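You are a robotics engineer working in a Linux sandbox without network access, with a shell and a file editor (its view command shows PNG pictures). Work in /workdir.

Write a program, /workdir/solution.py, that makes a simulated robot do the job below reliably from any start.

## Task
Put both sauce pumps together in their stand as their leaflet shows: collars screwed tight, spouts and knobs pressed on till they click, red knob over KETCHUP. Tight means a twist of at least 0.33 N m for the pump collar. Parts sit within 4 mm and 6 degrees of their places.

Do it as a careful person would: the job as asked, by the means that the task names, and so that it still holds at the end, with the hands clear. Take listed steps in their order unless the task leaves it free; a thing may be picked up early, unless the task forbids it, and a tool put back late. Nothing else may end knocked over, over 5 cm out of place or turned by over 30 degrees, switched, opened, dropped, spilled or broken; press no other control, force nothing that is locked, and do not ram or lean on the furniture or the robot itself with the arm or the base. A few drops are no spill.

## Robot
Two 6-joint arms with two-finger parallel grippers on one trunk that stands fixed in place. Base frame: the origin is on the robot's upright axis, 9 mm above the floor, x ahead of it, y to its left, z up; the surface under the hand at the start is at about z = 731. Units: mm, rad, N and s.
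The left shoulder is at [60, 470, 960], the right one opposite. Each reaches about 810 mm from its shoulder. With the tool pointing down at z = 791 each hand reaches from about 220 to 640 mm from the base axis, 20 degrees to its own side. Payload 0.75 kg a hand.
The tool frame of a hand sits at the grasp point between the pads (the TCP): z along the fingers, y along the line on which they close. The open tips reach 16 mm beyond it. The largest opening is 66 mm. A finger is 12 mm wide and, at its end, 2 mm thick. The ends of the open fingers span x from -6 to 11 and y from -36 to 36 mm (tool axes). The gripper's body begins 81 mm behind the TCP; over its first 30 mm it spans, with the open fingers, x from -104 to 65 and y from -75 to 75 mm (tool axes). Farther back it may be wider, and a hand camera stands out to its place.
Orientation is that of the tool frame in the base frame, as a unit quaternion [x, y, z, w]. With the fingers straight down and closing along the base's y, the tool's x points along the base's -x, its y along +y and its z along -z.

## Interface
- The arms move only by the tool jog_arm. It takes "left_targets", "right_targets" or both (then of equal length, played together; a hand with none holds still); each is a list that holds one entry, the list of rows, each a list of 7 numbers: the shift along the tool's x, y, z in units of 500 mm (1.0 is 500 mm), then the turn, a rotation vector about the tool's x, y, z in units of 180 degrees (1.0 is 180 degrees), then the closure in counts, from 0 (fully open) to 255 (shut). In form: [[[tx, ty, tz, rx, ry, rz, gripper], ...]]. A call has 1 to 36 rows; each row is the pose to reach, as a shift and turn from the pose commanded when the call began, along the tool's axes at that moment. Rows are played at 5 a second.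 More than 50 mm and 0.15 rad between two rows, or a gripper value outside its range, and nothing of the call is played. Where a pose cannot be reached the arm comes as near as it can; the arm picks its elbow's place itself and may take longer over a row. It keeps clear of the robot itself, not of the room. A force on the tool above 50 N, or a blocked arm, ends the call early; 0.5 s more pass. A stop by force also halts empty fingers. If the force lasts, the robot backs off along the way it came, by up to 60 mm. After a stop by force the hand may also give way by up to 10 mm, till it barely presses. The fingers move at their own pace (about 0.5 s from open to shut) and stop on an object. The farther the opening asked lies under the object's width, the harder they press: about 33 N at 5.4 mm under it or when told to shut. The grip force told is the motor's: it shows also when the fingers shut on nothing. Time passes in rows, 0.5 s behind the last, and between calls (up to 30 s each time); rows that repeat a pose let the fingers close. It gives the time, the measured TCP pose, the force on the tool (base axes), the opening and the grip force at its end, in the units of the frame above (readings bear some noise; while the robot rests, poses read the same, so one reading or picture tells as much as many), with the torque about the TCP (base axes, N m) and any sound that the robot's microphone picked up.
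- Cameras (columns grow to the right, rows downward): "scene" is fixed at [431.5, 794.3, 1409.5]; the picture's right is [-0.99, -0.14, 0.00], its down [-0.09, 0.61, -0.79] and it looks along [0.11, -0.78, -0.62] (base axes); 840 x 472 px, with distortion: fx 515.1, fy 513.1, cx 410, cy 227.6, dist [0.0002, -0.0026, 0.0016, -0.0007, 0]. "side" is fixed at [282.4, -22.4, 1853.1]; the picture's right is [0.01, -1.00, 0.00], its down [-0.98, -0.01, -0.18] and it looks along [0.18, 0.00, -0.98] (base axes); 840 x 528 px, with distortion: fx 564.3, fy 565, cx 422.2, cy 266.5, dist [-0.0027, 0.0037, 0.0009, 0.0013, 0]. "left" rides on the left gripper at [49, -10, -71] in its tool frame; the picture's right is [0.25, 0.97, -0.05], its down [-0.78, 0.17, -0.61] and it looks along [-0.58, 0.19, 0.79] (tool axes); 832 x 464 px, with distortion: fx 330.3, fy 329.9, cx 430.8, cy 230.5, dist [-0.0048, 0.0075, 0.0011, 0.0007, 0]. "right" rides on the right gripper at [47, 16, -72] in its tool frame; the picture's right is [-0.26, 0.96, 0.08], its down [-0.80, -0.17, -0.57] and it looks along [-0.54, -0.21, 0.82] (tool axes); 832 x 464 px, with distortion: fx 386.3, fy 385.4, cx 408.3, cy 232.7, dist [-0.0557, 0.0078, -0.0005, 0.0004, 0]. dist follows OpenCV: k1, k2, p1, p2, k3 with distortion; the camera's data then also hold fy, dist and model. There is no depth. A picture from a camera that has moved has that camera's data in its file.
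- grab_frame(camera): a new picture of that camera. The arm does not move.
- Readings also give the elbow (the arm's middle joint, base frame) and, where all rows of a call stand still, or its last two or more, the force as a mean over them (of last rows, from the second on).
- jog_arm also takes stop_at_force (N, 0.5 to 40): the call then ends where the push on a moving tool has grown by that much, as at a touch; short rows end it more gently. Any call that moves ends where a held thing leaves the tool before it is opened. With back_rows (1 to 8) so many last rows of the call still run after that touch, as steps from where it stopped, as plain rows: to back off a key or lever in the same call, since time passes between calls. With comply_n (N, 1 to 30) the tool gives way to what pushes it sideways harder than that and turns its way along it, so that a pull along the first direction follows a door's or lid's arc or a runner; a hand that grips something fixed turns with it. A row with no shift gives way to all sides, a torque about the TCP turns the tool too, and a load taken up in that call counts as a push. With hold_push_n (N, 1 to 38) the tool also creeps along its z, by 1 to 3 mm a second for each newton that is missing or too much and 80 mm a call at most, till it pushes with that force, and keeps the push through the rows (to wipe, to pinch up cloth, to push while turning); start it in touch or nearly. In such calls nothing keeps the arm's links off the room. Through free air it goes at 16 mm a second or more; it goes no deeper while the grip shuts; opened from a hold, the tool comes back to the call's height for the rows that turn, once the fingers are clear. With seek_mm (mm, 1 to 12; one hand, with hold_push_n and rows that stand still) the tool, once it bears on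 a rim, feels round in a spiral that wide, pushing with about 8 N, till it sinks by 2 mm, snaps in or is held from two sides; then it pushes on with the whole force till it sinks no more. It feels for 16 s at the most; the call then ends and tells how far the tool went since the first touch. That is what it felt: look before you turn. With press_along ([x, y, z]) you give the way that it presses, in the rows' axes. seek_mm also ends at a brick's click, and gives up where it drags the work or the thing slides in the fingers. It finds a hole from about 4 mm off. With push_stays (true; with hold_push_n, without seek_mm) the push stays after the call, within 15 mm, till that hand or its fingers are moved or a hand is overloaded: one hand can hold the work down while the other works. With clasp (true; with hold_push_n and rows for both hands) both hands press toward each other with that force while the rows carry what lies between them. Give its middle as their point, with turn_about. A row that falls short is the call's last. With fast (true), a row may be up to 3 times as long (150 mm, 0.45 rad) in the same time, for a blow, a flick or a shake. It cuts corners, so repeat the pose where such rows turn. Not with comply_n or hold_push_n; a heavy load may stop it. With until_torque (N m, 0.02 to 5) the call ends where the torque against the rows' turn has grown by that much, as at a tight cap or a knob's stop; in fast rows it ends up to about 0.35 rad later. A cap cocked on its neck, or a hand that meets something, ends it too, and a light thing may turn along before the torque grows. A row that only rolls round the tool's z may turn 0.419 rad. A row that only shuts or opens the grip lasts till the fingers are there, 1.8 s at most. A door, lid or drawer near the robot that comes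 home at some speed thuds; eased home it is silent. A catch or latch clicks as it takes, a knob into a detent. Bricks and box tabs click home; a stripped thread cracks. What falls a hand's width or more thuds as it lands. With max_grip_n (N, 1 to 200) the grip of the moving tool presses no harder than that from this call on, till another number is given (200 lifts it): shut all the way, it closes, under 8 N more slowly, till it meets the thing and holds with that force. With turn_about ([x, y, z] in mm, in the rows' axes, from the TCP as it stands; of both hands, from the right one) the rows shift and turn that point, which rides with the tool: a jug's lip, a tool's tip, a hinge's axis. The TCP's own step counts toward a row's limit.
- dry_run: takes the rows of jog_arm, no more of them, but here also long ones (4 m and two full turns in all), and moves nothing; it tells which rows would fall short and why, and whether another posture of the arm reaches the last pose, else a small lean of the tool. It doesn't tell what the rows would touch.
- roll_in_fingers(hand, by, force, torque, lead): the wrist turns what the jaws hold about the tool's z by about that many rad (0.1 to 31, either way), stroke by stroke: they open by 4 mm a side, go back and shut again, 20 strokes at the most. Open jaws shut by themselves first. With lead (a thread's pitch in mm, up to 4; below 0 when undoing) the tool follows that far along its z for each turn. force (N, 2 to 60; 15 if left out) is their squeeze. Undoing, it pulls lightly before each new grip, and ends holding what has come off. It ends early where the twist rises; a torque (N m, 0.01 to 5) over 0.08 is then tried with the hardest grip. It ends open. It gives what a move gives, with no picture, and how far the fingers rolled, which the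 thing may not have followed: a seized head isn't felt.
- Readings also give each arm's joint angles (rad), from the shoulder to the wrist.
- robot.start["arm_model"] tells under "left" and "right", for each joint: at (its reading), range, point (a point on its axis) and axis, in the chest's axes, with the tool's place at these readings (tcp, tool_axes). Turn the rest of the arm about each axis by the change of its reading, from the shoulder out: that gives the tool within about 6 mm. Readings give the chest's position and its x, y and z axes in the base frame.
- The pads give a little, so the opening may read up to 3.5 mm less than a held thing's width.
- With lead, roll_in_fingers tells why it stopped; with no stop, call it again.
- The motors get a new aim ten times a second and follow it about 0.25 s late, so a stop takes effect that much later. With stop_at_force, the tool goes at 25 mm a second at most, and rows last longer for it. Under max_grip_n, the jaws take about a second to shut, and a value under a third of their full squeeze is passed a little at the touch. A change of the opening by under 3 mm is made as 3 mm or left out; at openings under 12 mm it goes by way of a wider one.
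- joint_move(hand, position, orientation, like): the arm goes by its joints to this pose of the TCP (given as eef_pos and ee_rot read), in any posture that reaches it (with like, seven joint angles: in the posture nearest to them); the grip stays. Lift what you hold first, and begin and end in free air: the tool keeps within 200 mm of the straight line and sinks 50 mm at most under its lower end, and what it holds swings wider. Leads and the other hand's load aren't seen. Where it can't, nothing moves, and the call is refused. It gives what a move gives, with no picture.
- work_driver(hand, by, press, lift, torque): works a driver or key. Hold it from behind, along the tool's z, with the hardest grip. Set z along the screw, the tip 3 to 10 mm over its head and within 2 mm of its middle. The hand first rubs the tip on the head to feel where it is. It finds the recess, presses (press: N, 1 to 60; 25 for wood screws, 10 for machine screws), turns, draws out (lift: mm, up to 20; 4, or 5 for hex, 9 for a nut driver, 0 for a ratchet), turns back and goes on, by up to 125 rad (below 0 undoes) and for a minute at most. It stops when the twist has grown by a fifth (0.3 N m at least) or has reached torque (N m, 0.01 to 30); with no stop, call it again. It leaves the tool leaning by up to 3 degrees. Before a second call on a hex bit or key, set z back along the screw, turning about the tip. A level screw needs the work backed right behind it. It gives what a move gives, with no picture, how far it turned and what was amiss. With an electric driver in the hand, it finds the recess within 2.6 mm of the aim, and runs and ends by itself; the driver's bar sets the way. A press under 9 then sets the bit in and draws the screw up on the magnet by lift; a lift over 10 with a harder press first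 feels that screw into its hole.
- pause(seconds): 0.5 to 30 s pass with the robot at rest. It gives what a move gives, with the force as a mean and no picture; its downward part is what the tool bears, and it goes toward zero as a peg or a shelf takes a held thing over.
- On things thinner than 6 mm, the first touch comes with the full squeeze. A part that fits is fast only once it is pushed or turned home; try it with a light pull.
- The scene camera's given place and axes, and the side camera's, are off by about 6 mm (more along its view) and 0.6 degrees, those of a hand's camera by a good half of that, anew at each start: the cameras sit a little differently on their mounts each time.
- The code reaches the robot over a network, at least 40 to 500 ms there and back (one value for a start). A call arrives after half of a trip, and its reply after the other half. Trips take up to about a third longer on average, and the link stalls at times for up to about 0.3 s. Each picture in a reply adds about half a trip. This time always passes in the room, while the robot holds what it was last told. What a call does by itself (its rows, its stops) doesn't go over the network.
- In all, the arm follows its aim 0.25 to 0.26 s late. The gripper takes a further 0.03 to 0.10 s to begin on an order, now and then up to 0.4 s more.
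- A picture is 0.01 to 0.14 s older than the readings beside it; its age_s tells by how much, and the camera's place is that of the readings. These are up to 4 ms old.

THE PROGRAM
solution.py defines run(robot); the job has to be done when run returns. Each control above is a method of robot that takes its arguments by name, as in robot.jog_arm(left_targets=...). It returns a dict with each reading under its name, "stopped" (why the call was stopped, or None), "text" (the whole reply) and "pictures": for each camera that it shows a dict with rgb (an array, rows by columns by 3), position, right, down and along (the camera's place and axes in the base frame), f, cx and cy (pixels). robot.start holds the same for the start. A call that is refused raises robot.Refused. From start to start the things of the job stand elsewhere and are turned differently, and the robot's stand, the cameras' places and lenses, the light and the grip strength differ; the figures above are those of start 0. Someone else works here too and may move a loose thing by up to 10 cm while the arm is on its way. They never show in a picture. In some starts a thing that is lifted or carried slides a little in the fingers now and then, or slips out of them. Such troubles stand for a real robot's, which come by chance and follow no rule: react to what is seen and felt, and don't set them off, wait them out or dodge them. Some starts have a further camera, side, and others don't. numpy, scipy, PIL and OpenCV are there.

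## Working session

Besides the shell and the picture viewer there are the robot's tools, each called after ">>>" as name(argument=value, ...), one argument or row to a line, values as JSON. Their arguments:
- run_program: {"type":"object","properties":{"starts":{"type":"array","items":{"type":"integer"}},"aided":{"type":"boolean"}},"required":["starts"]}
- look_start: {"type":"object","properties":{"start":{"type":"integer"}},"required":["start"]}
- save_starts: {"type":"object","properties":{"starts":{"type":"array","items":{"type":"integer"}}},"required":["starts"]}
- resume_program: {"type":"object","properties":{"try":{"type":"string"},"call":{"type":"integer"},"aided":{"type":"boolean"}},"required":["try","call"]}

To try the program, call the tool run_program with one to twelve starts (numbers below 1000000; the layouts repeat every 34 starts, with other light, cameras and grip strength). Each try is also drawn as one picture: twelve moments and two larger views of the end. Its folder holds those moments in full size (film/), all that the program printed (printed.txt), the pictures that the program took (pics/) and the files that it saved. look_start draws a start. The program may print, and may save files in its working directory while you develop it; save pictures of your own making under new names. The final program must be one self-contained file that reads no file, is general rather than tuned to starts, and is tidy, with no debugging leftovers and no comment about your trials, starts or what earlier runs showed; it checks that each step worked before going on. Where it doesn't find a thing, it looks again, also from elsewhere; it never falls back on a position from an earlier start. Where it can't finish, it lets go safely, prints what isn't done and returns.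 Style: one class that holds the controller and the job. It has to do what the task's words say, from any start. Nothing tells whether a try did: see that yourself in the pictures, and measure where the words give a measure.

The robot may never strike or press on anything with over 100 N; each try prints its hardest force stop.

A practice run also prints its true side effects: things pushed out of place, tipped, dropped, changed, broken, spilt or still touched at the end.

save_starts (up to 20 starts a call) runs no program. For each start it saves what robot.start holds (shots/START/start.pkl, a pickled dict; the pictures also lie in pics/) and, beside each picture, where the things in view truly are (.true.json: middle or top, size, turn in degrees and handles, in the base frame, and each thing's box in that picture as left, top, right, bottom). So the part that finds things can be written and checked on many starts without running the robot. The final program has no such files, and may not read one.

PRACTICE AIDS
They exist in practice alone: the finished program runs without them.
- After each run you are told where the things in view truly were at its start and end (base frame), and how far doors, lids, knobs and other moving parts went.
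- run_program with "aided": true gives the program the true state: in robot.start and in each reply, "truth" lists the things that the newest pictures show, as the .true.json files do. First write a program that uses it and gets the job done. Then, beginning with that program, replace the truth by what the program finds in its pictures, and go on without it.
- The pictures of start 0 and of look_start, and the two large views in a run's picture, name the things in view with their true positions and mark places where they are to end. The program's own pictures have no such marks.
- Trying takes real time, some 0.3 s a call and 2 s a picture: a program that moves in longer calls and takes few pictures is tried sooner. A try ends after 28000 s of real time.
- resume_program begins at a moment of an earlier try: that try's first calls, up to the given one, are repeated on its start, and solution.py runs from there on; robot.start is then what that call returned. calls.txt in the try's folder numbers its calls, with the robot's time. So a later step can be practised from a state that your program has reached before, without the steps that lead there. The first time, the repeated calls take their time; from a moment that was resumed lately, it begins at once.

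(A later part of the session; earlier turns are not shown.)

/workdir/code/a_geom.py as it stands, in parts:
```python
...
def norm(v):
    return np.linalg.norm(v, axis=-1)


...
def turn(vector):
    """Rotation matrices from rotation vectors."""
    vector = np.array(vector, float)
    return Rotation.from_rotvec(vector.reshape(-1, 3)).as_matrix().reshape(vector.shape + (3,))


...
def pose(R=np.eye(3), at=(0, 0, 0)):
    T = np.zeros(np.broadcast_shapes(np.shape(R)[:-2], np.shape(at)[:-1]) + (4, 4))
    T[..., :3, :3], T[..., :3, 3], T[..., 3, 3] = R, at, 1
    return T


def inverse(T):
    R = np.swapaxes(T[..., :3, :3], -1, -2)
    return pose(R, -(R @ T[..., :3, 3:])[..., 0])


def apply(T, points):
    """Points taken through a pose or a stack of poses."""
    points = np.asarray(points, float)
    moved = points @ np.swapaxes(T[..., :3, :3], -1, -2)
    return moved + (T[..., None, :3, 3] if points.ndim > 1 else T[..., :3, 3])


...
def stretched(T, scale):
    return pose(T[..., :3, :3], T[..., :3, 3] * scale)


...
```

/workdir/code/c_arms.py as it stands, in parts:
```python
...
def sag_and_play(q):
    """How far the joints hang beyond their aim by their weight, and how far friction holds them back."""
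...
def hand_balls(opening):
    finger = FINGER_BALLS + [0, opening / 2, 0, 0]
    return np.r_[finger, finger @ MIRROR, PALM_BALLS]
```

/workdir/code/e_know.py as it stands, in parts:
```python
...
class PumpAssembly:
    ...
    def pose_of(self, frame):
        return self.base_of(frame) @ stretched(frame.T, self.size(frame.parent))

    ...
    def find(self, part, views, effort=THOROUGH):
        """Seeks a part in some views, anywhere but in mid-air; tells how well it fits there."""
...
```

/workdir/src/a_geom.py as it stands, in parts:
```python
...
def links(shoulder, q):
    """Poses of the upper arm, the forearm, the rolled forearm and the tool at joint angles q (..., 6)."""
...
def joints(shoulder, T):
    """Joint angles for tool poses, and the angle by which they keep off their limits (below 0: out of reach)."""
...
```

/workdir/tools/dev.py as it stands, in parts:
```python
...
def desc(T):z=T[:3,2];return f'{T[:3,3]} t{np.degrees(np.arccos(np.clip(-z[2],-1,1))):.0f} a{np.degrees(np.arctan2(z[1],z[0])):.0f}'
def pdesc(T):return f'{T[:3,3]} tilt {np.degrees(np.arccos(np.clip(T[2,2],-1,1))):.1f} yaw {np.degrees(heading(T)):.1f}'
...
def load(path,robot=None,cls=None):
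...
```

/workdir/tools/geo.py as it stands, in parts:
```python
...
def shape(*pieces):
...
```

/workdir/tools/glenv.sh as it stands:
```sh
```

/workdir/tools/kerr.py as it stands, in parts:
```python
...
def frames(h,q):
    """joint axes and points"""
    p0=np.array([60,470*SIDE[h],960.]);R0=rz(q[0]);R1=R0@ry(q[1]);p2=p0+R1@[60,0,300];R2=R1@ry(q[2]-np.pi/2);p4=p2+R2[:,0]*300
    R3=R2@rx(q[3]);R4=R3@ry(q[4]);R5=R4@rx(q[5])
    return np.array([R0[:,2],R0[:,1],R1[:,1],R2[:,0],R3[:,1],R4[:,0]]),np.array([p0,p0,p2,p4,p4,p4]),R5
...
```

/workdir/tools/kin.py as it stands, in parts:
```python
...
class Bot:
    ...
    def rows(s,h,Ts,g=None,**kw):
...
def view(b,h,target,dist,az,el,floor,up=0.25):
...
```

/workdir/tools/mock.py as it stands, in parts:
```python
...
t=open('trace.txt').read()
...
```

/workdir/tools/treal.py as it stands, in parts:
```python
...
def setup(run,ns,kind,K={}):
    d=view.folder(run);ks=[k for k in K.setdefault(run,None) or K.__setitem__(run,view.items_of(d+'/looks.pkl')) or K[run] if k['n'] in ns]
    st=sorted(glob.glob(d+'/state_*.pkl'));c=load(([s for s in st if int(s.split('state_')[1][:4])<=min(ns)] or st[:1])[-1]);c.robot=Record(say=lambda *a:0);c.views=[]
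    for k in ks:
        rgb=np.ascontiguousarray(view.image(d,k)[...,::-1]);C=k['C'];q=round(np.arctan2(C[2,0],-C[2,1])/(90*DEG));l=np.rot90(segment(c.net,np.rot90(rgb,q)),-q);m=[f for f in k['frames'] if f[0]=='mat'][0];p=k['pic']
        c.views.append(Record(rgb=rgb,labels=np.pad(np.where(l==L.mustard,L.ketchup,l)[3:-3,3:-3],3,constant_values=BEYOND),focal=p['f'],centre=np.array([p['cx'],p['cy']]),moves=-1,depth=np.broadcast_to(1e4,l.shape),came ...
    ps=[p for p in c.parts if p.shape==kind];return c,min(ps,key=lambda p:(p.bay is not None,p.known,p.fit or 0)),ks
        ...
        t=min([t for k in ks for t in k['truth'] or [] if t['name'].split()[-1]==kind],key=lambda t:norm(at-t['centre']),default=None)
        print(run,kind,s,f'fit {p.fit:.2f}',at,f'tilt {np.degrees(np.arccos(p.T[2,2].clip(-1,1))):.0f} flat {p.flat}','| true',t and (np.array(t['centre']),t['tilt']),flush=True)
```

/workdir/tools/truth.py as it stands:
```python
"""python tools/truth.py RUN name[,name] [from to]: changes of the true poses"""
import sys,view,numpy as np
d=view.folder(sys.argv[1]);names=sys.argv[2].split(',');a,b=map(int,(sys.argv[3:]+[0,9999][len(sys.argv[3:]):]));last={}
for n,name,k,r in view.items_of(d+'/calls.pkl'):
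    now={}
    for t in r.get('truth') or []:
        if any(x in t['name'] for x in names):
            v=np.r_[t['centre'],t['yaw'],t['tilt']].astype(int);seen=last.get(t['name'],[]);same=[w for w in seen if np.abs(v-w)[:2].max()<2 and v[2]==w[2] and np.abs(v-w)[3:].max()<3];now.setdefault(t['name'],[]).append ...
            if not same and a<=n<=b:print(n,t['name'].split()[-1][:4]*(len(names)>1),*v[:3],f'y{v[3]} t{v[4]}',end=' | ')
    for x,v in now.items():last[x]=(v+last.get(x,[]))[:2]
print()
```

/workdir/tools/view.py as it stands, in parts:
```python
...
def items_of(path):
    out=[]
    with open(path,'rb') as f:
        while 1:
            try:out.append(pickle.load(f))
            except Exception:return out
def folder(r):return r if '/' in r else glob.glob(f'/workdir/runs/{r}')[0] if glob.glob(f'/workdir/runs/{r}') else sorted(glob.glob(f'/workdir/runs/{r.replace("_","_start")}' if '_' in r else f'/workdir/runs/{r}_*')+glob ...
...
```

View /workdir/v/a.png

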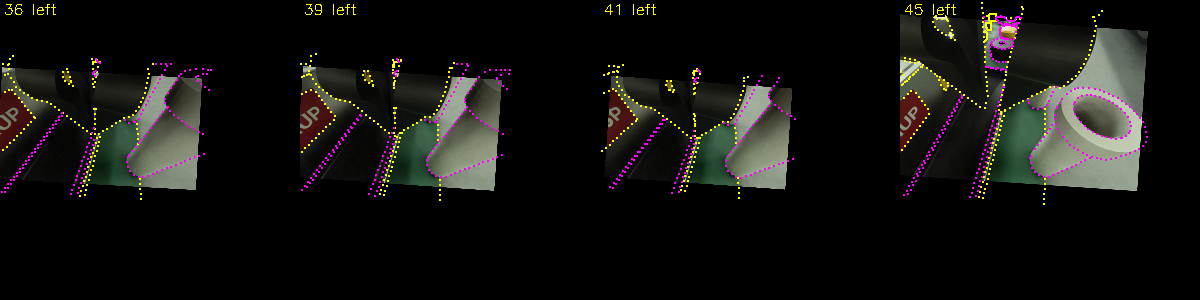

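```bash
cd /workdir && cat code/c_arms.py code/f_move.py code/g_plan.py
```

```text
# ------------------------------------------------------------------------------------------------- the arms

HANDS = ("left", "right")
SIDE = {"left": 1, "right": -1}
UPPER_ARM, FOREARM, HAND = np.array([60., 0, 300]), 300, 199.7
WIDE_OPEN, FULL_SQUEEZE = 66, 200
JOINT_LOW, JOINT_HIGH = np.array([-3, -1.78, .07, -3, -1.8, -3]), np.array([3, 1.19, 3, 3, 2.15, 3])
TIPS = np.array([3.2, 0, 16.7])
BENT = np.array([0, 0, 0, 0, 9, 0])
LEAST_MOVE = np.array([.035, .035, .05, .12, .08, .2]) * DEG
STIFFNESS = np.array([65, 240, 235, 58, 78, 30]) * 1000.
MIRROR = np.diag([1., -1, 1, 1])
DOWN = np.diag([-1., 1, -1])


def links(shoulder, q):
    """Poses of the upper arm, the forearm, the rolled forearm and the tool at joint angles q (..., 6)."""
    upper = pose(about(Z, q[..., 0]) @ about(Y, q[..., 1]), shoulder)
    fore = upper @ pose(about(Y, q[..., 2] - np.pi / 2), UPPER_ARM)
    rolled = fore @ pose(about(X, q[..., 3]), FOREARM * X)
    tool = rolled @ pose(about(Y, q[..., 4]) @ about(X, q[..., 5])) @ pose(about(Y, np.pi / 2), HAND * X)
    return upper, fore, rolled, tool


def joints(shoulder, T, near=np.zeros(6)):
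    """Joint angles for tool poses, and the angle by which they keep off their limits (below 0: out of reach)."""
    wrist = T[..., :3, 3] - HAND * T[..., :3, 2] - shoulder
    upper, lean = norm(UPPER_ARM), np.arctan2(UPPER_ARM[0], UPPER_ARM[2])
    stretch = (norm(wrist) ** 2 - upper ** 2 - FOREARM ** 2) / (2 * upper * FOREARM)
    bend = np.arccos(np.clip(stretch, -1, .99))
    swing = np.arctan2(wrist[..., 1], wrist[..., 0])
    pitch = (np.arctan2(norm(wrist[..., :2]), wrist[..., 2]) - lean
             - np.arctan2(FOREARM * np.sin(bend), upper + FOREARM * np.cos(bend)))
    M = about(Y, np.pi / 2 - pitch - bend - lean) @ about(Z, -swing) @ T[..., :3, :3] @ about(Y, -np.pi / 2)
    one, other = (np.stack([swing, pitch, bend + lean, np.arctan2(sign * M[..., 1, 0], -sign * M[..., 2, 0]),
                            sign * np.arccos(np.clip(M[..., 0, 0], -1, 1)),
                            np.arctan2(sign * M[..., 0, 1], sign * M[..., 0, 2])], -1) for sign in (1, -1))
    q = np.where((norm(one - near) < norm(other - near))[..., None], one, other)
    return q, np.minimum(np.minimum(q - JOINT_LOW, JOINT_HIGH - q).min(-1), 3 * (.975 - stretch))


def joint_twists(shoulder, q):
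    """Each joint's axis and the speed that it gives to the point at the origin, as columns."""
    upper, fore, rolled, tool = links(shoulder, q)
    axes = np.array([Z, upper[:3, 1], upper[:3, 1], fore[:3, 0], rolled[:3, 1], tool[:3, 2]])
    return np.r_[axes.T, np.cross([shoulder, shoulder, fore[:3, 3]] + [rolled[:3, 3]] * 3, axes).T]


def sag_and_play(q):
    """How far the joints hang beyond their aim by their weight, and how far friction holds them back."""
    upper, fore, rolled, tool = links(np.zeros(3), q)
    hand = .08 * tool[..., :3, 2]
    forearm = hand + .452 * fore[..., :3, 0]
    whole = forearm + .00261 * fore[..., :3, 3]
    load = np.stack([9.81 * (np.cross(Z, lever) * axis).sum(-1) for lever, axis in (
        (whole, Z), (whole, upper[..., :3, 1]), (forearm, upper[..., :3, 1]), (hand, fore[..., :3, 0]),
        (hand, rolled[..., :3, 1]), (hand, Z))], -1)
    return ((load * [0, .123, .11, 1.2, .5, 0] + [0, .1, 0, 0, 0, 0]) * DEG,
            (np.abs(load) * [0, .06, 0, 0, 0, 0] + [.24, .15, .37, .12, .1, .12]) * DEG)


def joint_line(stops, step=.025):
    """Joint angles every few steps on straight lines through some stops."""
    stops = np.array(stops)
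    way = np.r_[0, np.cumsum(norm(np.diff(stops, axis=0) * [1, 1, .7, .35, .35, .25]) + 1e-9)]
    marks = np.linspace(0, way[-1], int(way[-1] / step) + 2)
    return np.transpose([np.interp(marks, way, angles) for angles in stops.T])


def eased(rows):
    """The shares of a way that a few more than so many rows cover, starting and ending slowly."""
    steps = np.arange(int(rows + 1.7)) + .5
    steps = np.minimum(steps, steps[::-1]).clip(None, 1.7)
    return np.cumsum(steps) / steps.sum()


def tool_axes(azimuth, tilt, bank=0):
    """The tool leaning from straight down toward an azimuth, with the camera on its near side."""
    return about(Z, azimuth) @ about(X, bank) @ about(Y, -np.asarray(tilt, float)) @ DOWN


def balls_in(x0, x1, y0, y1, z0, z1, radius):
    """Balls (x, y, z, radius) that fill a box, with a little to spare."""
    rows = [np.linspace(a + radius, b - radius, max(round((b - a) / radius / 1.5), 1))
            for a, b in ((x0, x1), (y0, y1), (z0, z1))]
    return [(*centre, radius * 1.15 + 3) for centre in itertools.product(*rows)]


def finger_balls():
    found, levels = [], [-64, -50, -39.5, 16.7]
    for z in (16.7, 14, 11, 7.5, 3.5, -1, -6, -12, -19, -27, -36, -46, -56, -66):
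        spare = max(10 - z, 0) / 25
        x0, x1 = np.interp(z, levels, [-24, -27, -21.9, -1.8]), np.interp(z, levels, [26, 28, 19, 8.3])
        faces = np.interp(z, levels, [8.9, 7, 5.65, .16]), np.interp(z, levels, [24.6, 24.6, 24.6, 1.15])
        found += [(x, y, z + .109 * y, spare) for x in np.linspace(x0, x1, 3) for y in faces[z > 12:]]
    return np.array(found)


FINGER_BALLS = finger_balls()
PALM_BALLS = np.array(balls_in(-27, 27, -75, 75, -108, -80, 14) + balls_in(-104, -24, -23, 23, -145, -100, 20)
                      + balls_in(-30, 30, -32, 32, -230, -108, 27) + balls_in(27, 65, -24, 24, -111, -72, 10))


def hand_balls(opening):
    finger = FINGER_BALLS + [0, opening / 2, 0, 0]
    return np.r_[finger, finger @ MIRROR, PALM_BALLS]


    # ----------------------------------------------------------------------------------------------- moving

    def note_pose(self, arm, reading, q):
        arm.reading, arm.q = reading, joints(arm.shoulder, reading, q)[0] if abs(q[4]) > .05 else q

    def listen(self, reply):
        self.clicks += any(sound in reply.get("text", "").partition("heard")[2] for sound in ("click", "snap"))
        return reply

    def note(self, reply):
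        for arm in self.arms:
            at, quaternion, angles, arm.width, arm.force, arm.moment = (np.array(reply[f"{arm.hand}_{name}"]) for name in (
                "eef_pos", "ee_rot", "joint angles", "gripper_width", "contact_force", "moment"))
            self.note_pose(arm, pose(Rotation.from_quat(quaternion).as_matrix(), at),
                           np.delete(angles, 2) * np.where([1, 0, 0, 1, 0, 1], -SIDE[arm.hand], 1))
        self.moves += 1
        self.listen(reply)

    def play(self, arm, aims, pushing=False):
        """Sets the fingers, then commands the tool through poses; those of a push may lie out of reach."""
        rows, arm.last_opening = [arm.aim] * (1 + 2 * (arm.opening != arm.last_opening)), arm.opening
        for aim in aims:
            last, step = rows[-1], gap(rows[-1], aim)
            count = int(max(norm(step[:3]) / .14, norm(step[3:]) / 47)) + 1
            rows += [nudged(last, step * (k + 1) / count) for k in range(count)]
        while len(rows) > 1:
            steps = gap(np.eye(4), inverse(arm.aim) @ np.array(rows[1:37]))
            steps = steps[np.cumsum(norm(steps[:, :3]) > 2.9) == 0]
            targets = np.c_[steps[:, 3:] / 500, steps[:, :3] / np.pi, [round(255 - 255 * arm.opening / WIDE_OPEN)] * len(steps)]
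            reply = self.robot.jog_arm(**{f"{arm.hand}_targets": [targets.tolist()]}, max_grip_n=arm.squeeze)
            self.note(reply)
            rows = rows[len(steps):]
            arm.aim = rows[0]
            if reply["stopped"] or "out of reach" in reply["text"] or norm((arm.aim - arm.reading)[:3, 3]) > 80:
                for each in self.arms:
                    each.aim, each.in_step = each.reading, False
                if pushing and not reply["stopped"]:
                    return
                raise RuntimeError(f"the {arm.hand} arm was {reply['stopped'] or 'left short of its aim'}")

    def drive(self, arm, path, push=None):
        """Takes the joints along a path, making up for sag and friction; in touch, with a push (N) at the tips."""
        if not arm.in_step:
            self.hop(arm, arm.q)
        path = np.array(path) - self.offsets[arm.slot]
        (sag, play), steps, ways = sag_and_play(path), np.diff(np.r_[arm.q[None], path], axis=0), [np.zeros(6)]
        moving = np.abs(steps).sum(0) > LEAST_MOVE
        for step in steps:
            ways.append(np.clip(ways[-1] + 2 * step / LEAST_MOVE, -1, 1) * moving)
        aims = path - sag + ways[1:] * play + arm.trim
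        if push is not None:
            aims += [np.r_[np.cross(apply(links(arm.shoulder, q)[3], TIPS), push), push] @ joint_twists(arm.shoulder, q)
                     / STIFFNESS for q in path]
        self.play(arm, links(arm.shoulder, np.r_[aims, aims[-1:]])[3], push is not None)
        if push is None and abs(arm.q[4]) > .15:
            free = span(links(arm.shoulder, path[-1])[3], arm.reading, 100) < 4
            arm.trim = np.clip(.85 * arm.trim + .3 * (path[-1] - arm.q) * moving * free, -.25 * DEG, .25 * DEG)

    def reach(self, arm, T, near=None):
        return joints(arm.shoulder, T @ inverse(arm.tool.T), self.angles(arm) if near is None else near)

    def trace(self, arm, tools):
        """The joint angles that take the tool on through a row of poses."""
        path = [self.angles(arm)]
        for T in tools:
            path.append(self.reach(arm, T, path[-1])[0].clip(JOINT_LOW - .06, JOINT_HIGH + .06))
        if span(links(arm.shoulder, path[-1])[3] @ arm.tool.T, tools[-1]) > 1 + span(tools[0], tools[-1]) / 8:
            raise RuntimeError(f"the {arm.hand} arm does not reach that far")
        return path[1:]

    def glide(self, arm, T, pace=10, push=None):
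        """Moves the tool in a straight line, by about so many mm a row; gives the step that is then missing."""
        here = self.pose_of(arm.tool)
        self.drive(arm, self.trace(arm, nudged(here, np.outer(eased(span(here, T) / pace), gap(here, T)))), push)
        return gap(self.pose_of(arm.tool), T)

    def close_in(self, arm, T, within=1., pace=10):
        """Glides and corrects until the tool is within so many mm of the pose; tells whether the way was free."""
        for _ in range(4):
            missing = self.glide(arm, T, pace)
            if norm(missing * [60, 60, 60, 1, 1, .5]) < within:
                return True
            if norm(missing[3:]) > 7:
                break
        return norm(missing[3:]) < 3.5

    def wiggle(self, arm, T):
        """Presses lightly toward a pose while the tool circles, so that a part slips off a rim and into its hole."""
        angles = np.arange(18) * .8
        circle = np.c_[np.cos(angles), np.sin(angles), 0 * angles] * np.interp(angles, [0, 10, angles[-1]], [1, 3, 0])[:, None]
        self.drive(arm, self.trace(arm, shifted(T, circle)), -Z)

    def open_to(self, arm, opening):
        arm.opening = min(opening, WIDE_OPEN)
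        self.play(arm, [])

    def room(self, tools, balls, obstacles, far):
        """For each solid and each tool pose, how far it stays from balls that ride with the tool, up to far."""
        groups = np.pad(balls, ((0, -len(balls) % 16), (0, 0)), "edge").reshape(-1, 16, 4).astype("f")
        centres, found = groups[..., :3].mean(1), [np.full(len(tools), far, "f")]
        reach = (norm(groups[..., :3] - centres[:, None]) + groups[..., 3]).max(1) + far
        for shape, W, size in obstacles:
            M = (inverse(W) @ tools / size).astype("f")
            coarse = apply(M, centres).astype("f")
            for body in SOLIDS[shape]:
                i, j = np.nonzero(distance_to(body, coarse) * size < reach)
                if len(i):
                    points = groups[j, :, :3] @ M[i, :3, :3].swapaxes(1, 2) + M[i, None, :3, 3]
                    found.append(found[0].copy())
                    np.minimum.at(found[-1], i, (distance_to(body, points) * size - groups[j, :, 3]).min(1))
        return np.array(found)

    def obstacles(self, but=None):
        return [("platform", np.eye(4), 1), ("ground", self.pose_of(self.mat), self.scale)] + [
            (frame.shape, self.pose_of(frame), self.scale) for frame in self.frames
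            if frame.shape in SOLIDS and frame.known and frame is not but and not (frame.parent and frame.parent.arm)]

    def clearance(self, part, poses, obstacles, far):
        """How near a part comes to some obstacles at any of some poses, up to far."""
        return self.room(poses, np.insert(part.kind.cloud * self.scale, 3, 0, axis=1), obstacles, far).min()

    def load(self, arm):
        """Balls round a hand and what it holds, in the tool's frame."""
        balls = hand_balls(max(arm.width, arm.opening))
        if arm.held:
            balls = np.r_[balls, np.insert(apply(scaled(arm.held.T, self.scale), arm.held.kind.cloud), 3, 3, axis=1)]
        return balls

    def apart(self, arm, path, others):
        """For each posture of an arm, how far it stays from the other arm in any of its postures."""
        found = []
        for one, postures in ((arm, path), (arm.other, others)):
            balls = [(0, 0, -5, 40), (0, 40, -70, 55), (0, -40, -70, 55), (40, 0, -90, 42), (-70, 0, -120, 50),
                     (0, 0, -135, 50), (0, 0, -200, 55)]
            if one.held:
                balls.append((*apply(one.held.T, one.held.kind.shape.middle), one.held.kind.shape.radius))
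            balls, (_, fore, _, tool) = np.array(balls), links(one.shoulder, np.array(postures))
            found += [np.concatenate([apply(tool, balls[:, :3]), apply(fore, np.outer([60, 150, 230], X))], 1),
                      np.r_[balls[:, 3], 55, 55, 55]]
        own, radii, theirs, their_radii = found
        return (norm(own[:, :, None, None] - theirs) - radii[:, None, None] - their_radii).min((1, 2, 3))

    def routes(self, arm, start, goal):
        """Ways from one posture to another, the plainest first."""
        def raised(q, height):
            tool = links(arm.shoulder, q)[3][:3, 3]
            return q - np.eye(6)[1] * max(height - tool[2], 0) / max(norm(tool - arm.shoulder), 300)

        heights = links(arm.shoulder, np.array([start, goal]))[3][:, 2, 3]
        for height in heights.min() + np.array([0, 30, 60, 100, 140, 190, 250, 320]):
            yield [start, raised(start, height), raised((start + goal) / 2, height), raised(goal, height), goal]
        for number in range(60):
            via = [raised(q, height + self.random.uniform(20, 200)) + self.random.normal(0, number / 300, 6)
                   for q, height in zip((start, goal), heights)]
            between = arm.parked + self.random.random() * ((via[0] + via[1]) / 2 - arm.parked)
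            yield np.clip([start, via[0], between, via[1], goal], JOINT_LOW + [0, 0, .35, 0, 0, 0], JOINT_HIGH)

    def travel(self, arm, goal, other_is_busy=False):
        """Takes an arm to a posture on a way that keeps clear of everything; the other arm makes room unless it is busy."""
        start, balls, obstacles, best = self.angles(arm), self.load(arm), self.obstacles(), (np.inf,)
        if norm(goal - start) < .01:
            return
        for stops in self.routes(arm, start, goal):
            path = joint_line(stops, .018)
            tools = links(arm.shoulder, path)[3]
            room, way = self.room(tools, balls, obstacles, 30).min(0), np.r_[0, np.cumsum(span(tools[1:], tools[:-1], 100))]
            need = np.minimum(min(room[0], 8) - 2 + .2 * way, min(room[-1], 8) - 2 + .2 * (way[-1] - way)).clip(None, 28)
            lack = ((need - room) / (need.clip(0) + 6)).max(initial=0)
            if room.min() >= min(room[0], room[-1], 5) - 2:
                best = min(best, (way[-1] + 1500 * lack, path, room), key=lambda found: found[0])
            if not lack:
                break
        if not np.isfinite(best[0]):
            raise RuntimeError(f"the {arm.hand} arm finds no free way")
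        _, path, room = best
        gaps = self.apart(arm, path, [self.angles(arm.other)])
        if gaps.min() < min(gaps[0] - 3, 15) and goal is not arm.parked:
            if other_is_busy:
                return
            self.park(arm.other)
        changes = np.diff(path, axis=0)
        stretched_wrist = (np.abs(path[1:, 4]) < .2) & (norm(changes[:, 3:]) > .003)
        cuts = np.diff(stretched_wrist) | stretched_wrist[1:] & (norm(np.diff(changes, axis=0)) > .01)
        for leg in np.split(np.arange(len(changes)), np.flatnonzero(cuts) + 1):
            if stretched_wrist[leg[0]]:
                with contextlib.suppress(self.robot.Refused):
                    self.hop(arm, path[leg[-1] + 1] - self.offsets[arm.slot])
                    continue
            self.cruise(arm, path[leg[0]:leg[-1] + 2], room[leg[0]:leg[-1] + 2])

    def cruise(self, arm, path, room):
        """Drives along a path, slowly at its ends, with a part in hand and where there is little room."""
        tools = links(arm.shoulder, path)[3]
        steps = np.maximum(span(tools[1:], tools[:-1], 335), 200 * np.abs(np.diff(path, axis=0)).max(1)) + 1e-6
        way = np.cumsum(steps) - steps / 2
        pace = np.minimum(5 * np.sqrt(np.minimum(way, steps.sum() - way)), 5 + 1.3 * np.minimum(room[1:], room[:-1]).clip(0))
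        rows = np.r_[0, np.cumsum(steps / pace.clip(None, 26 if arm.held else 50))]
        marks = np.linspace(0, rows[-1], int(rows[-1]) + 2)[1:]
        self.drive(arm, np.transpose([np.interp(marks, rows, angles) for angles in path.T]))

    def hop(self, arm, q):
        """An absolute move by the joints: it passes a stretched wrist, and afterward the commanded pose is known exactly."""
        aim = links(arm.shoulder, q - sag_and_play(q)[0])[3]
        like = np.insert(q * np.where([1, 0, 0, 1, 0, 1], -SIDE[arm.hand], 1), 2, 0)
        self.note(self.robot.joint_move(hand=arm.hand, position=aim[:3, 3].tolist(), like=like.tolist(),
                                        orientation=Rotation.from_matrix(aim[:3, :3]).as_quat().tolist()))
        arm.aim, arm.in_step = aim, span(links(arm.shoulder, q)[3], arm.reading) < 30
        if not arm.in_step:
            raise RuntimeError(f"the {arm.hand} arm was held up")

    def park(self, arm):
        self.travel(arm, arm.parked)

    def make_room(self, arm, postures):
        if self.apart(arm, postures, [self.angles(arm.other)]).min() < 15:
            self.park(arm.other)

    def watch(self, arm, point, others=(), rise=30, nearest=170):
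        """Puts an empty hand where its camera sees a point from about so many degrees above, clear of the other's postures."""
        if arm.held:
            return False
        radial, others = np.arctan2(*(point - arm.shoulder)[1::-1]), [*others, self.angles(arm.other)]
        aside, above, distance = (grid.ravel() for grid in np.meshgrid(
            np.arange(-60, 61, 15), np.arange(15, 76, 10), nearest + np.array([0, 40, 90, 160])))
        R = tool_axes(radial + aside * DEG, (52 - above) * DEG)
        eyes = point - R @ arm.mount[:3, 2] * distance[:, None]
        postures, margin = self.reach(arm, pose(R, eyes - R @ arm.mount[:3, 3]), np.zeros(6))
        cost = np.abs(aside) / 40 + np.abs(above - rise) / 15 + distance / 60 + 99 * (margin < .03)
        arm.opening, tools = WIDE_OPEN, links(arm.shoulder, postures)[3]
        cost += 99 * (self.room(tools, self.load(arm), self.obstacles(), 30).min(0) < 28)
        cost += (99 if len(others) > 1 else 2) * (self.apart(arm, postures, others) < 18)
        ring = point + 14 * np.array([X, Y, -X, -Y, 0 * Z])
        bodies = [(MESHES[shape], scaled(W, size)) for shape, W, size in self.obstacles() if shape in MESHES]
        bodies += [(MESHES["finger"], self.pose_of(finger)) for finger in arm.other.fingers]
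        for k in itertools.takewhile(lambda k: cost[k] < min(cost.min() + 9, 60), np.argsort(cost)):
            to_camera = inverse(tools[k] @ arm.mount)
            points = apply(to_camera, ring)
            cost[k] += (cast([(shape, to_camera @ W) for shape, W in bodies], points / points[:, 2:])[0]
                        < points[:, 2] - 30).sum() + self.random.random() / 2 - 9
        if cost.min() > 50:
            return False
        self.travel(arm, postures[cost.argmin()], len(others) > 1)
        return span(tools[cost.argmin()], self.pose_of(arm.tool)) < 40

    # --------------------------------------------------------------------------------------------- planning

    def grips_of(self, holds):
        return stretched(holds.tips, self.scale) @ pose(at=-TIPS)

    def crowding(self, tools, openings, obstacles, lenient=False):
        """The cost of being near to things, at tool poses and on the way there."""
        cost = np.zeros(len(tools))
        for back, opening in itertools.product((0, 14, 34), np.unique(openings)):
            i = np.flatnonzero((openings == opening) & np.isfinite(cost))
            room = self.room(backed(tools[i], back), hand_balls(opening * self.scale), obstacles, 12)
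            cost[i] = np.maximum(cost[i], np.where(room < .5 - 2 * lenient, np.inf,
                                                   8 * np.exp(-room.clip(-2) / 2.5) - .06).sum(0))
        return cost

    def strain(self, arm, tools, lift, lenient=False):
        """The cost of tool poses to an arm that must also lift them and draw them back."""
        cost, i = np.full(len(tools), np.inf), np.flatnonzero(tools[:, 2, 2] < .1)
        i = i[norm(tools[i, :3, 3] - HAND * tools[i, :3, 2] - arm.shoulder) < norm(UPPER_ARM) + FOREARM]
        q, margin = joints(arm.shoulder, tools[i])
        moved, margins = joints(arm.shoulder, np.array([shifted(tools[i], lift * Z), backed(tools[i], 45)]), q)
        margin, bend = np.minimum(margin, margins.min(0)), (np.r_[q[None], moved][..., 4] * np.sign(q[:, 4])).min(0)
        cost[i] = np.where(margin < -.03 * lenient, np.inf, 1.5 * np.exp(-margin.clip(-1) / .06) + 6 * np.exp(-bend.clip(0) / .14)
                           + .15 * (q[:, 3] ** 2 + q[:, 5] ** 2) + 2 * (1 + tools[i, 2, 2]) ** 2)
        return cost

    def holds(self, arm, part, places, grips, openings, lift, lenient=False):
        """For each place of a part and each grip, the least cost of holding it so, and the tool's pose."""
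        tools = places[:, None, None] @ stretched(part.kind.likes, self.scale) @ grips[:, None]
        shape, tools = tools.shape[:3], tools.reshape(-1, 4, 4)
        cost = self.strain(arm, tools, lift, lenient)
        i = np.flatnonzero(np.isfinite(cost))
        cost[i] += self.crowding(tools[i], np.broadcast_to(openings[:, None], shape).ravel()[i], self.obstacles(part),
                                 lenient)
        best = cost.reshape(shape).argmin(2) + np.arange(0, len(cost), shape[2]).reshape(shape[:2])
        return cost[best], tools[best]

    def spots(self, part, tipped=False):
        """Poses in which a part can be laid down: in the open, a spout also in a holder, at a pinch just as it is held.

        A tipped part is stood on its edge so that it settles right side up.
        """
        kind, mat, obstacles, arm = part.kind, self.pose_of(self.mat), self.obstacles(part), part.parent.arm
        rests = kind.rests[:2 if kind.turns == ROUND or kind.name == "spout" else 1]
        if tipped:
            rests = resting(kind.shape, TIPPED)
        if arm and arm.tries > 3:
            R, balls = (inverse(mat) @ self.pose_of(part))[:3, :3], self.load(arm)
            lowest = (apply(pose(R) @ inverse(part.T), balls[:, :3])[:, 2] - balls[:, 3]).min()
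            rests = [pose(R, -(R @ kind.shape.middle) * [1, 1, 0] - lowest / self.scale * Z)]

        def room(poses, balls, *ignored):
            things = [thing for thing in obstacles if thing[0] not in ("ground", *ignored)]
            return self.room(mat @ stretched(poses, self.scale), np.insert(balls, 3, 0, axis=1), things, rim + 70).min(0)

        points = np.array(list(itertools.product(range(-290, 100, 15), range(-400, 401, 20), [0.])))
        points[:, 2], rim = self.ground(points), min(kind.shape.radius, 65) + 12
        points = points[np.ptp(self.ground(points[:, None] + rim * np.array([X, Y, -X, -Y, 0 * Z])), axis=1) == 0]
        openness = room(pose(at=points), np.outer([10, 60], Z))
        points = points[np.unique([(norm(apply(mat, points)[:, :2] - wish) - 5 * openness).argmin()
                                   for wish in ((340, 0), (380, 260), (380, -260))])]
        poses = (pose(at=points)[:, None] @ turned_round(kind, rests)).reshape(-1, 4, 4)
        poses = poses[(np.ptp(self.ground(apply(poses, kind.cloud)), axis=1) == 0) & (room(poses, kind.cloud) > 15)]
        if kind.name == "spout":
            upright = np.array([pose(about(Z, azimuth * DEG), (x, y, 0)) for x, y, *_ in HOLDERS[3::5]
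                                for azimuth in range(0, 360, 30)])
            poses = np.r_[poses, upright[room(upright, kind.cloud, "mat") > 10]]
        return mat @ stretched(poses, self.scale)

    def plan(self, part, goals, patience):
        """The cost, arm and grip for taking a part to one of some poses, and the spot where it is laid down first, if any."""
        kind, grips, openings = part.kind, self.grips_of(part.kind.holds), part.kind.holds.openings
        own = kind.holds.costs + part.shunned + self.crowding(grips, openings, [(kind.name, np.eye(4), self.scale)]) / 2

        def costs(places, lift, wanted):
            found = np.full((len(places), 2, len(grips)), np.inf)
            for number, arm in enumerate(self.arms):
                i = np.flatnonzero(np.isfinite(np.broadcast_to(wanted, (2, len(grips)))[number]))
                if len(i) and len(places):
                    found[:, number, i] = self.holds(arm, part, places, grips[i], openings[i], lift)[0]
            return found

        start = costs(self.pose_of(part)[None], 35, own)[0] + own
        end = costs(goals, kind.mouth - kind.drop + 14, own).min(0, initial=np.inf)
        totals, spots = (start + end)[None], []
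        if not totals.min() < start.min() + (end + own).min() + patience and np.isfinite(start.min() + end.min()):
            spots = self.spots(part)
            for wanted in (np.minimum(start, end), own):
                between, onward = costs(spots, 30, wanted), end
                for _ in range(3):
                    via = between + (between + own + onward).min((1, 2), keepdims=True) + patience
                    onward = np.minimum(end, via.min(0, initial=np.inf))
                totals = start + np.r_[end[None], via]
                if totals.min() < 30 + patience:
                    break
        spot, number, grip = np.unravel_index(totals.argmin(), totals.shape)
        return Record(cost=totals.min(), arm=self.arms[number], grip=grip, spot=spots[spot - 1] if spot else None)
```

```bash
cd /workdir && . tools/env.sh && cat > /tmp/t.py <<'E'
from dev import *
import view
d=view.folder('026_166');print([os.path.basename(f) for f in sorted(glob.glob(d+'/state_004*'))])
c=load(d+'/state_0045_pick.pkl');C=view.items_of(d+'/calls.pkl');arm=c.arms[0]
n,name,k,r=C[45];print(n,name);rows=np.array(k['left_targets'][0])
aims=arm.aim@pose(turn(rows[:,3:6]*np.pi),rows[:,:3]*500)
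q=joints(arm.shoulder,aims,arm.q)[0];q=q+sag_and_play(q)[0]+c.offsets[arm.slot];tools=links(arm.shoulder,q)[3]
b=c.frames[29];print(pdesc(c.pose_of(b)),b.known,c.scale)
room=c.room(tools,hand_balls(52),[('barrel',c.pose_of(b),c.scale)],40).min(0)
for T,x,g in zip(tools,room,rows[:,6]):print(desc(T),T[:3,1].round(2),round(float(x),1),g)
print([t for t in r['truth'] if 'barrel' in t['name']], [t for t in C[44][3]['truth'] if 'barrel' in t['name']])
E
python /tmp/t.py
```

```text
['state_0045_pick.pkl', 'state_0045_put_in.pkl']
46 jog_arm
[361.   70.7 752.6] tilt 0.2 yaw -78.6 True 0.9763465098366136
[424.2  51.9 834.7] t7 a-70 [1.  0.1 0. ] 3.3 55.0
[424.2  51.9 834.7] t7 a-70 [1.  0.1 0. ] 3.3 55.0
[421.4  51.  837.1] t7 a-71 [1.  0.1 0. ] 3.4 55.0
[422.   50.2 841.6] t8 a-70 [1.  0.1 0. ] 5.3 55.0
[423.   49.1 848.7] t8 a-68 [1.  0.1 0.1] 10.1 55.0
[424.4  47.6 859.5] t9 a-65 [1.  0.1 0.1] 17.4 55.0
[426.8  44.9 882.2] t12 a-62 [1.  0.1 0.1] 33.1 55.0
[417.7  31.5 894. ] t12 a-61 [1.  0.1 0.1] 40.0 55.0
[405.4  21.6 878.8] t10 a-62 [1.  0.2 0. ] 39.3 55.0
[395.1  11.2 880.8] t10 a-62 [0.9 0.3 0. ] 40.0 55.0
[384.8   1.3 884.5] t10 a-62 [0.9 0.4 0. ] 40.0 55.0
[377.5  -5.5 887. ] t10 a-61 [0.9 0.5 0. ] 40.0 55.0
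[373.4  -9.1 888.4] t10 a-61 [ 0.9  0.5 -0. ] 40.0 55.0
[373.4  -9.1 888.4] t10 a-61 [ 0.9  0.5 -0. ] 40.0 55.0
[{'name': 'pump barrel', 'centre': [283.0, 59.0, 759.0], 'size': [34.0, 34.0, 93.0], 'yaw': -83.0, 'tilt': 87, 'foot_top_z': [738.0, 779.0]}, {'name': 'pump barrel', 'centre': [384.0, -3.0, 800.0], 'size': [34.0, 34.0, 93.0], 'yaw': 24.0, 'tilt': 0, 'foot_top_z': [753.0, 846.0]}] [{'name': 'pump barrel', 'centre': [368.0, 76.0, 800.0], 'size': [34.0, 34.0, 93.0], 'yaw': -36.0, 'tilt': 0, 'foot_top_z': [753.0, 846.0]}, {'name': 'pump barrel', 'centre': [384.0, -3.0, 800.0], 'size': [34.0, 34.0, 93.0], 'yaw': 24.0, 'tilt': 0, 'foot_top_z': [753.0, 846.0]}]
```

```bash
cd /workdir && . tools/env.sh && python tools/truth.py 024_148 barrel,ball 0 900 | cut -c1-1500; echo; python tools/truth.py 024_139 spout 780 1200 | cut -c1-900; tr_ 024_148 0 9999 130 | grep "barrel" | grep -v " 0.00 " | tail -22; tr_ 024_148 0 9999 100 | tail -2
```

```text
1 barr 458 165 796 y-5 t0 | 1 ball 463 395 757 y-154 t0 | 1 barr 403 -149 796 y67 t0 | 153 ball 630 -24 757 y-154 t0 | 160 barr 459 165 797 y-5 t1 | 161 barr 458 164 831 y-5 t1 | 163 barr 627 4 842 y-11 t0 | 166 ball 630 -24 757 y-154 t0 | 167 barr 627 6 802 y-11 t0 | 169 barr 630 -28 801 y-11 t0 | 169 ball 632 -51 757 y165 t165 | 170 barr 627 7 846 y-11 t0 | 175 barr 331 -278 790 y-144 t87 | 176 barr 327 -279 780 y-145 t88 | 178 barr 330 -278 756 y-145 t88 | 179 barr 332 -276 755 y-144 t87 | 196 barr 401 -150 830 y67 t1 | 199 barr 434 -16 1005 y81 t27 | 200 barr 459 79 982 y91 t24 | 201 barr 628 -23 846 y52 t0 | 205 barr 631 -18 813 y52 t1 | 206 barr 633 -55 801 y52 t0 | 206 ball 628 -75 757 y177 t21 | 207 barr 629 -24 847 y52 t0 | 207 ball 627 -78 757 y171 t40 | 213 barr 588 -44 953 y87 t17 | 214 barr 482 -75 968 y108 t20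 | 215 barr 319 -141 813 y127 t0 | 217 barr 320 -141 786 y127 t0 | 235 barr 319 -141 821 y128 t1 | 238 barr 632 -61 860 y51 t0 | 239 barr 631 -60 859 y51 t0 | 242 barr 628 -63 811 y52 t0 | 244 barr 629 -61 811 y51 t0 | 245 barr 631 -94 812 y52 t0 | 246 barr 628 -61 854 y51 t0 | 249 ball 624 -101 757 y173 t141 | 251 barr 630 -72 847 y37 t0 | 255 barr 627 -72 800 y37 t1 | 256 barr 631 -104 802 y37 t1 | 256 ball 625 -124 757 y-163 t25 | 257 barr 630 -72 847 y36 t0 | 263 barr 294 212 817 y112 t1 | 265 barr 293 209 786 y111 t0 | 

796  598 342 753 y143 t94 | 797  596 343 787 y142 t93 | 799  359 7 771 y115 t94 | 801  358 6 746 y120 t94 | 802  357 6 743 y118 t92 | 812  358 8 743 y115 t92 | 813  358 9 780 y114 t92 | 815  586 61 1019 y-128 t23 | 816  607 58 1038 y-118 t12 | 817  571 28 898 y-92 t2 | 818  571 28 897 y-92 t2 | 821  572 28 887 y-93 t2 | 824  571 30 887 y-93 t2 | 827  572 30 878 y-93 t1 | 832  571 28 877 y-90 t1 | 835  571 28 872 y-90 t1 | 837  571 28 871 y-90 t1 | 839  569 29 869 y-94 t5 | 840  375 -103 784 y110 t172 | 841  358 -102 779 y118 t140 | 842  332 -91 754 y149 t102 | 843  317 -74 743 y45 t92 | 844  613 -396 750 y-42 t88 | 860  319 -74 743 y34 t92 | 861  318 -74 778 y36 t92 | 863  359 5 764 y102 t82 | 865  359 8 744 y95 t82 | 867  359 8 744 y92 t82 | 869  359 8 743 y-176 t92 | 880  360 8 744 y-161 t93 | 881  360 8 778 y-165 t93 | 883  611 -17 1029 y-37 t61 | 884  642 -11 1054 y-45 t38 | 885  574
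22 find barrel#29 0.81 [447.6 165.8 750. ] tilt 0.0 yaw -4.5
22 find barrel#30 0.77 [394.4 -148.2 750. ] tilt 0.0 yaw 3.7
153 plan barrel#29 arr(1, 4, 4) 4 -> {cost=10.36 arm=right grip=116 spot=None} 
153 pick R barrel#29 116
153 approach R barrel#29 {tips=arr(144, 4, 4) widths=arr(144,) openings=arr(144,) costs=arr(144,)} 116
187 plan barrel#30 arr(1, 4, 4) 4 -> {cost=8.78 arm=right grip=45 spot=None} 
187 pick R barrel#30 45
187 approach R barrel#30 {tips=arr(144, 4, 4) widths=arr(144,) openings=arr(144,) costs=arr(144,)} 45
228 plan barrel#30 arr(1, 4, 4) 6 -> {cost=1.63 arm=right grip=42 spot=None} 
228 pick R barrel#30 42
228 approach R barrel#30 {tips=arr(144, 4, 4) widths=arr(144,) openings=arr(144,) costs=arr(144,)} 42
298 seek barrel#29
361 put_in barrel -1
361 seek barrel#29
394 xx choose RuntimeError('the barrel is not to be seen')
394 seek barrel#29
430 xx choose RuntimeError('the barrel is not to be seen')
430 seek barrel#29
465 xx choose RuntimeError('the barrel is not to be seen')
465 seek barrel#29
502 xx choose RuntimeError('the barrel is not to be seen')
502 seek barrel#29
532 watch L [619.6 71.1 758. ] rise=43 nearest=192
532 dev limit
```

```bash
cd /workdir && . tools/env.sh && cat > tools/patch.py <<'E'
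"""python tools/patch.py RUN kind x,y,z from to : puts a part that the run did not see into looks.pkl (static between two calls)"""
from treal import *
run,kind,at,a,b=sys.argv[1:6];at=np.array(eval(at),float);a,b=int(a),int(b);d=view.folder(run);K=view.items_of(d+'/looks.pkl');found=[]
def where(k):P=apply(inverse(k['C']),at);return P[2] if P[2]>60 and (np.abs(P[:2]/P[2]*k['pic']['f'])<(340,180)).all() else 9999
ns=sorted({k['n'] for k in sorted([k for k in K if a<=k['n']<=b and where(k)<480],key=where)[:10]})
for n in ns:
    c,p,ks=setup(run,[n],kind);p.known=False;c.find(p,c.views)
    if p.fit>.4 and norm(apply(c.pose_of(p),p.kind.shape.middle)-at)<20:found.append((p.fit,n))
c,p,ks=setup(run,[n for _,n in sorted(found)[-5:]],kind);p.known=False;c.find(p,c.views);print(run,kind,p.number,found and len(found),f'{p.fit:.2f}',pdesc(c.pose_of(p)))
for k in K:
    if a<=k['n']<=b and sum(f[0] in KINDS for f in k['frames'])>5:
        m=[f for f in k['frames'] if f[0]=='mat'][0];k['frames']=[f for f in k['frames'] if f[4]!=p.number]+[(kind,m[1]@stretched(p.T,m[2]),m[2],.9,p.number,False)]
with open(d+'/looks.pkl','wb') as f:[pickle.dump(k,f) for k in K]
E
python tools/patch.py 026_153 knob 384,-119,763 0 9999; python tools/patch.py 026_166 barrel 275,56,757 46 9999;python tools/patch.py 024_148 barrel 323,-276,755 179 9999; python tools/patch.py 024_148 ball 621,-22,757 0 168; python tools/patch.py 024_148 ball 452,397,757 0 9999; python tools/patch.py 024_148 ball 617,-122,757 256 9999; for r in 026_153 026_166 024_148 026_159 025_153 025_159 025_166 024_139; do ls runs/${r%_*}_start${r#*_}/pics | wc -l; done
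```

```text
026_153 knob 40 8 0.81 [ 397.5 -119.7  763.6] tilt 90.0 yaw -5.3
026_166 barrel 29 9 0.85 [321.3  60.4 755.5] tilt 87.3 yaw 6.0
024_148 barrel 29 9 0.82 [ 298.3 -237.6  753.2] tilt 87.3 yaw 124.4
024_148 ball 41 6 0.86 [451.4 397.4 749.2] tilt 0.0 yaw 4.3
790
374
506
150
528
174
122
906Traceback (most recent call last):
  File "/workdir/tools/patch.py", line 9, in <module>
    c,p,ks=setup(run,[n for _,n in sorted(found)[-5:]],kind);p.known=False;c.find(p,c.views);print(run,kind,p.number,found and len(found),f'{p.fit:.2f}',pdesc(c.pose_of(p)))
           ~~~~~^^^^^^^^^^^^^^^^^^^^^^^^^^^^^^^^^^^^^^^^^^^^
  File "/workdir/tools/treal.py", line 6, in setup
    st=sorted(glob.glob(d+'/state_*.pkl'));c=load(([s for s in st if int(s.split('state_')[1][:4])<=min(ns)] or st[:1])[-1]);c.robot=Record(say=lambda *a:0);c.views=[]
                                                                                                    ~~~^^^^
ValueError: min() iterable argument is empty
Traceback (most recent call last):
  File "/workdir/tools/patch.py", line 9, in <module>
    c,p,ks=setup(run,[n for _,n in sorted(found)[-5:]],kind);p.known=False;c.find(p,c.views);print(run,kind,p.number,found and len(found),f'{p.fit:.2f}',pdesc(c.pose_of(p)))
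           ~~~~~^^^^^^^^^^^^^^^^^^^^^^^^^^^^^^^^^^^^^^^^^^^^
  File "/workdir/tools/treal.py", line 6, in setup
    st=sorted(glob.glob(d+'/state_*.pkl'));c=load(([s for s in st if int(s.split('state_')[1][:4])<=min(ns)] or st[:1])[-1]);c.robot=Record(say=lambda *a:0);c.views=[]
                                                                                                    ~~~^^^^
ValueError: min() iterable argument is empty
```

```bash
cd /workdir && . tools/env.sh && tr_ 024_148 143 300 130 | grep "ball\|look " | grep -v "ball#41"| cut -c1-110 | head -70;  python tools/treal.py 024_148:ball:153+165+166+165,166+203+204+249+254
```

```text
143 look L stand 0.56 pan23:0.29 jar25:0.44 jar26:0.08
143 find ball#42 0.00 [537.8 14.6 749.3] tilt 0.0 yaw 4.3
145 look R stand 0.79 bal41:0.50
147 look R stand 0.74 pan23:0.51 gra24:0.34
149 look R stand 0.83
151 look R stand 0.79 pan23:0.35 kno40:0.53
153 look R stand 0.65 sta1:0.59 pan23:0.39 jar25:0.39
153 find ball#42 0.57 [621.6 -21.8 749.3] tilt 0.0 yaw 4.3
156 look R stand 0.81 bar29:0.93 bal41:0.51
158 look R stand 0.82 bar29:0.96
162 look R stand 0.81 bar29:0.90 held [446.9 165.2 784.4] tilt 1.1 yaw 55.4
162 free_ball
166 look R L stand 0.70 bar29:0.94 spo31:0.17 spr37:0.48 held [618.1 5.8 795.6] tilt 0.6 yaw 49.3
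174 look L R scene side stand 0.67 sta1:0.59 pan23:0.56 jar26:0.21 bar29:0.94 spo31:0.57 kno40:0.57 bal41:0.00
174 find ball#42 0.00 [621. -22.5 749.7] tilt 0.0 yaw 4.3 
174 find ball#42 0.00 [621. -22.5 749.7] tilt 0.0 yaw 4.3 
174 free_ball
177 look R stand 0.43 bar29:0.00 held [292.6 -240.6 777.6] tilt 87.9 yaw -56.0
181 look R stand 0.55 bar29:0.25
181 free_ball
181 seek ball#42
183 look scene side stand 0.66 sta1:0.49 pan23:0.57 gra24:0.47 jar26:0.37 bar29:0.25 bal41:0.00
185 look R stand 0.60 sta1:0.41 jar25:0.17 jar26:0.38 lid27:0.11
185 find ball#42 0.71 [623.5 -48.8 749.8] tilt 0.0 yaw 4.4
187 look L stand 0.66 jar26:0.48 spr37:0.00 spr38:0.00
187 find ball#42 0.78 [623.6 -48.4 749.7] tilt 0.0 yaw 4.4 
191 look R stand 0.69 jar26:0.32 bar30:0.97
193 look R stand 0.66 jar25:0.07 lid28:0.60 bar30:0.95 spr37:0.38
197 look R stand 0.62 sta1:0.56 jar25:0.46 jar26:0.28 lid28:0.60 bar30:0.78 held [391.6 -148.3 783.3] tilt 1.3
197 free_ball
204 look R L stand 0.69 pan23:0.59 jar26:0.46 bar30:0.93 spr37:0.00 spr38:0.10 held [619.6 -21.3 799.8] tilt 0
211 look L R scene side stand 0.66 jar25:0.58 jar26:0.43 bar29:0.00 bar30:0.85 spr37:0.51 bal41:0.00 bal42:0.0
211 find ball#42 0.00 [623.9 -48.3 749.8] tilt 0.0 yaw 4.4
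211 find ball#42 0.00 [623.9 -48.3 749.8] tilt 0.0 yaw 4.4
211 free_ball
216 look R stand 0.51 sta1:0.52 jar25:0.15 jar26:0.09 bar30:0.61 held [310.5 -141.1 766.5] tilt 0.2 yaw 79.6
220 look R stand 0.60 sta1:0.51 pan23:0.55 jar25:0.00 jar26:0.29 bar30:0.95 plu33:0.48 plu34:0.43
220 free_ball
220 seek ball#42
222 look scene side stand 0.67 sta1:0.46 pan23:0.57 gra24:0.49 jar26:0.29 bar29:0.00 bar30:0.92 bal41:0.00
226 look R stand 0.68 pan23:0.56 jar26:0.38 lid27:0.09 spo32:0.50
226 find ball#42 0.71 [614.1 -89.6 765.2] tilt 0.0 yaw 4.4
228 look L stand 0.69 jar26:0.19 bar29:0.17 col36:0.57
228 find ball#42 0.69 [614.2 -89.6 765.2] tilt 0.0 yaw 4.4 
230 look R stand 0.62 sta1:0.49 pan23:0.48 jar25:0.03 bar30:1.00 spo32:0.00 kno39:0.55
232 look R stand 0.61 sta1:0.46 pan23:0.56 jar26:0.46 bar30:1.00 spo32:0.27 plu33:0.43
236 look R stand 0.64 sta1:0.52 pan23:0.47 jar25:0.23 bar30:1.00 held [311.2 -140.7 774. ] tilt 0.4 yaw 95.7
236 free_ball
241 look R L stand 0.74 jar26:0.27 bar29:0.00 bar30:0.90 held [624.1 -58.9 813.9] tilt 0.3 yaw 19.3
250 look L R scene side stand 0.68 pan23:0.59 jar26:0.26 bar29:0.16 bar30:0.79 plu34:0.59 kno40:0.56 bal41:0.0
250 find ball#42 0.45 [617.8 -99.6 750.2] tilt 0.0 yaw 4.4
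250 free_ball
254 look R L stand 0.31 sta1:0.11 jar25:0.24 jar26:0.13 bar30:0.89 spo31:0.00 col36:0.26 spr37:0.07 spr38:0.13
261 look L R scene side stand 0.62 pan23:0.57 gra24:0.48 jar25:0.49 jar26:0.37 bar29:0.22 bar30:0.83 spo31:0.5
261 find ball#42 0.50 [583.5 -143.7 808.3] tilt 0.0 yaw 4.3
261 find ball#42 0.48 [599.2 -133.4 782.1] tilt 0.0 yaw 4.3
261 free_ball
264 look R stand 0.81 bar30:1.00 bal41:0.00 held [285.1 213.2 770.7] tilt 0.6 yaw 79.2
268 look R stand 0.88 bar30:1.00 spo32:0.55
268 free_ball
270 look R stand 0.91 lid28:0.93
272 look R stand 0.94 lid28:0.98
276 look R stand 0.93 lid28:0.96 held [630.7 -315.9 778. ] tilt 0.4 yaw -13.5
280 look R L stand 0.77 lid28:0.83 bar29:0.08 spr38:0.54 bal42:0.00 held [541.3 -41.2 858.7] tilt 0.6 yaw 3.6
280 find ball#42 0.55 [616.1 -122.5 750.9] tilt 0.0 yaw 4.3
286 look R L stand 0.76 jar26:0.17 lid27:0.00 lid28:0.78 bar29:0.16 spr38:0.59 held [541.7 -40.1 847.3] tilt 0
289 look R L stand 0.82 lid28:0.95 bar29:0.16 spr38:0.56 held [542.3 -40.3 842.8] tilt 0.3 yaw 3.9
294 look R L stand 0.82 lid28:0.96 bar29:0.16 spr38:0.56
296 look L stand 0.82 lid27:0.95
298 look L stand 0.35 lid27:0.00
024_148 ball 153 fit 0.00 [452.1 396.5 757.2] tilt 0 flat True | true (array([463., 395., 757.]), 0)
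024_148 ball 165 fit 0.00 [452.1 396.5 757.2] tilt 0 flat True | true (array([463., 395., 757.]), 0)
024_148 ball 166 fit 0.00 [452.1 396.5 757.2] tilt 0 flat True | true (array([463., 395., 757.]), 0)
024_148 ball 165,166 fit 0.00 [452.1 396.5 757.2] tilt 0 flat True | true (array([463., 395., 757.]), 0)
024_148 ball 203 fit 0.00 [452.2 396.7 757.4] tilt 0 flat True | true (array([463., 395., 757.]), 0)
024_148 ball 204 fit 0.00 [452.2 396.7 757.4] tilt 0 flat True | true (array([463., 395., 757.]), 0)
024_148 ball 249 fit 0.00 [452.3 396.7 757.5] tilt 0 flat True | true (array([463., 395., 757.]), 0)
024_148 ball 254 fit 0.00 [452.3 396.7 757.5] tilt 0 flat True | true (array([463., 395., 757.]), 0)
```

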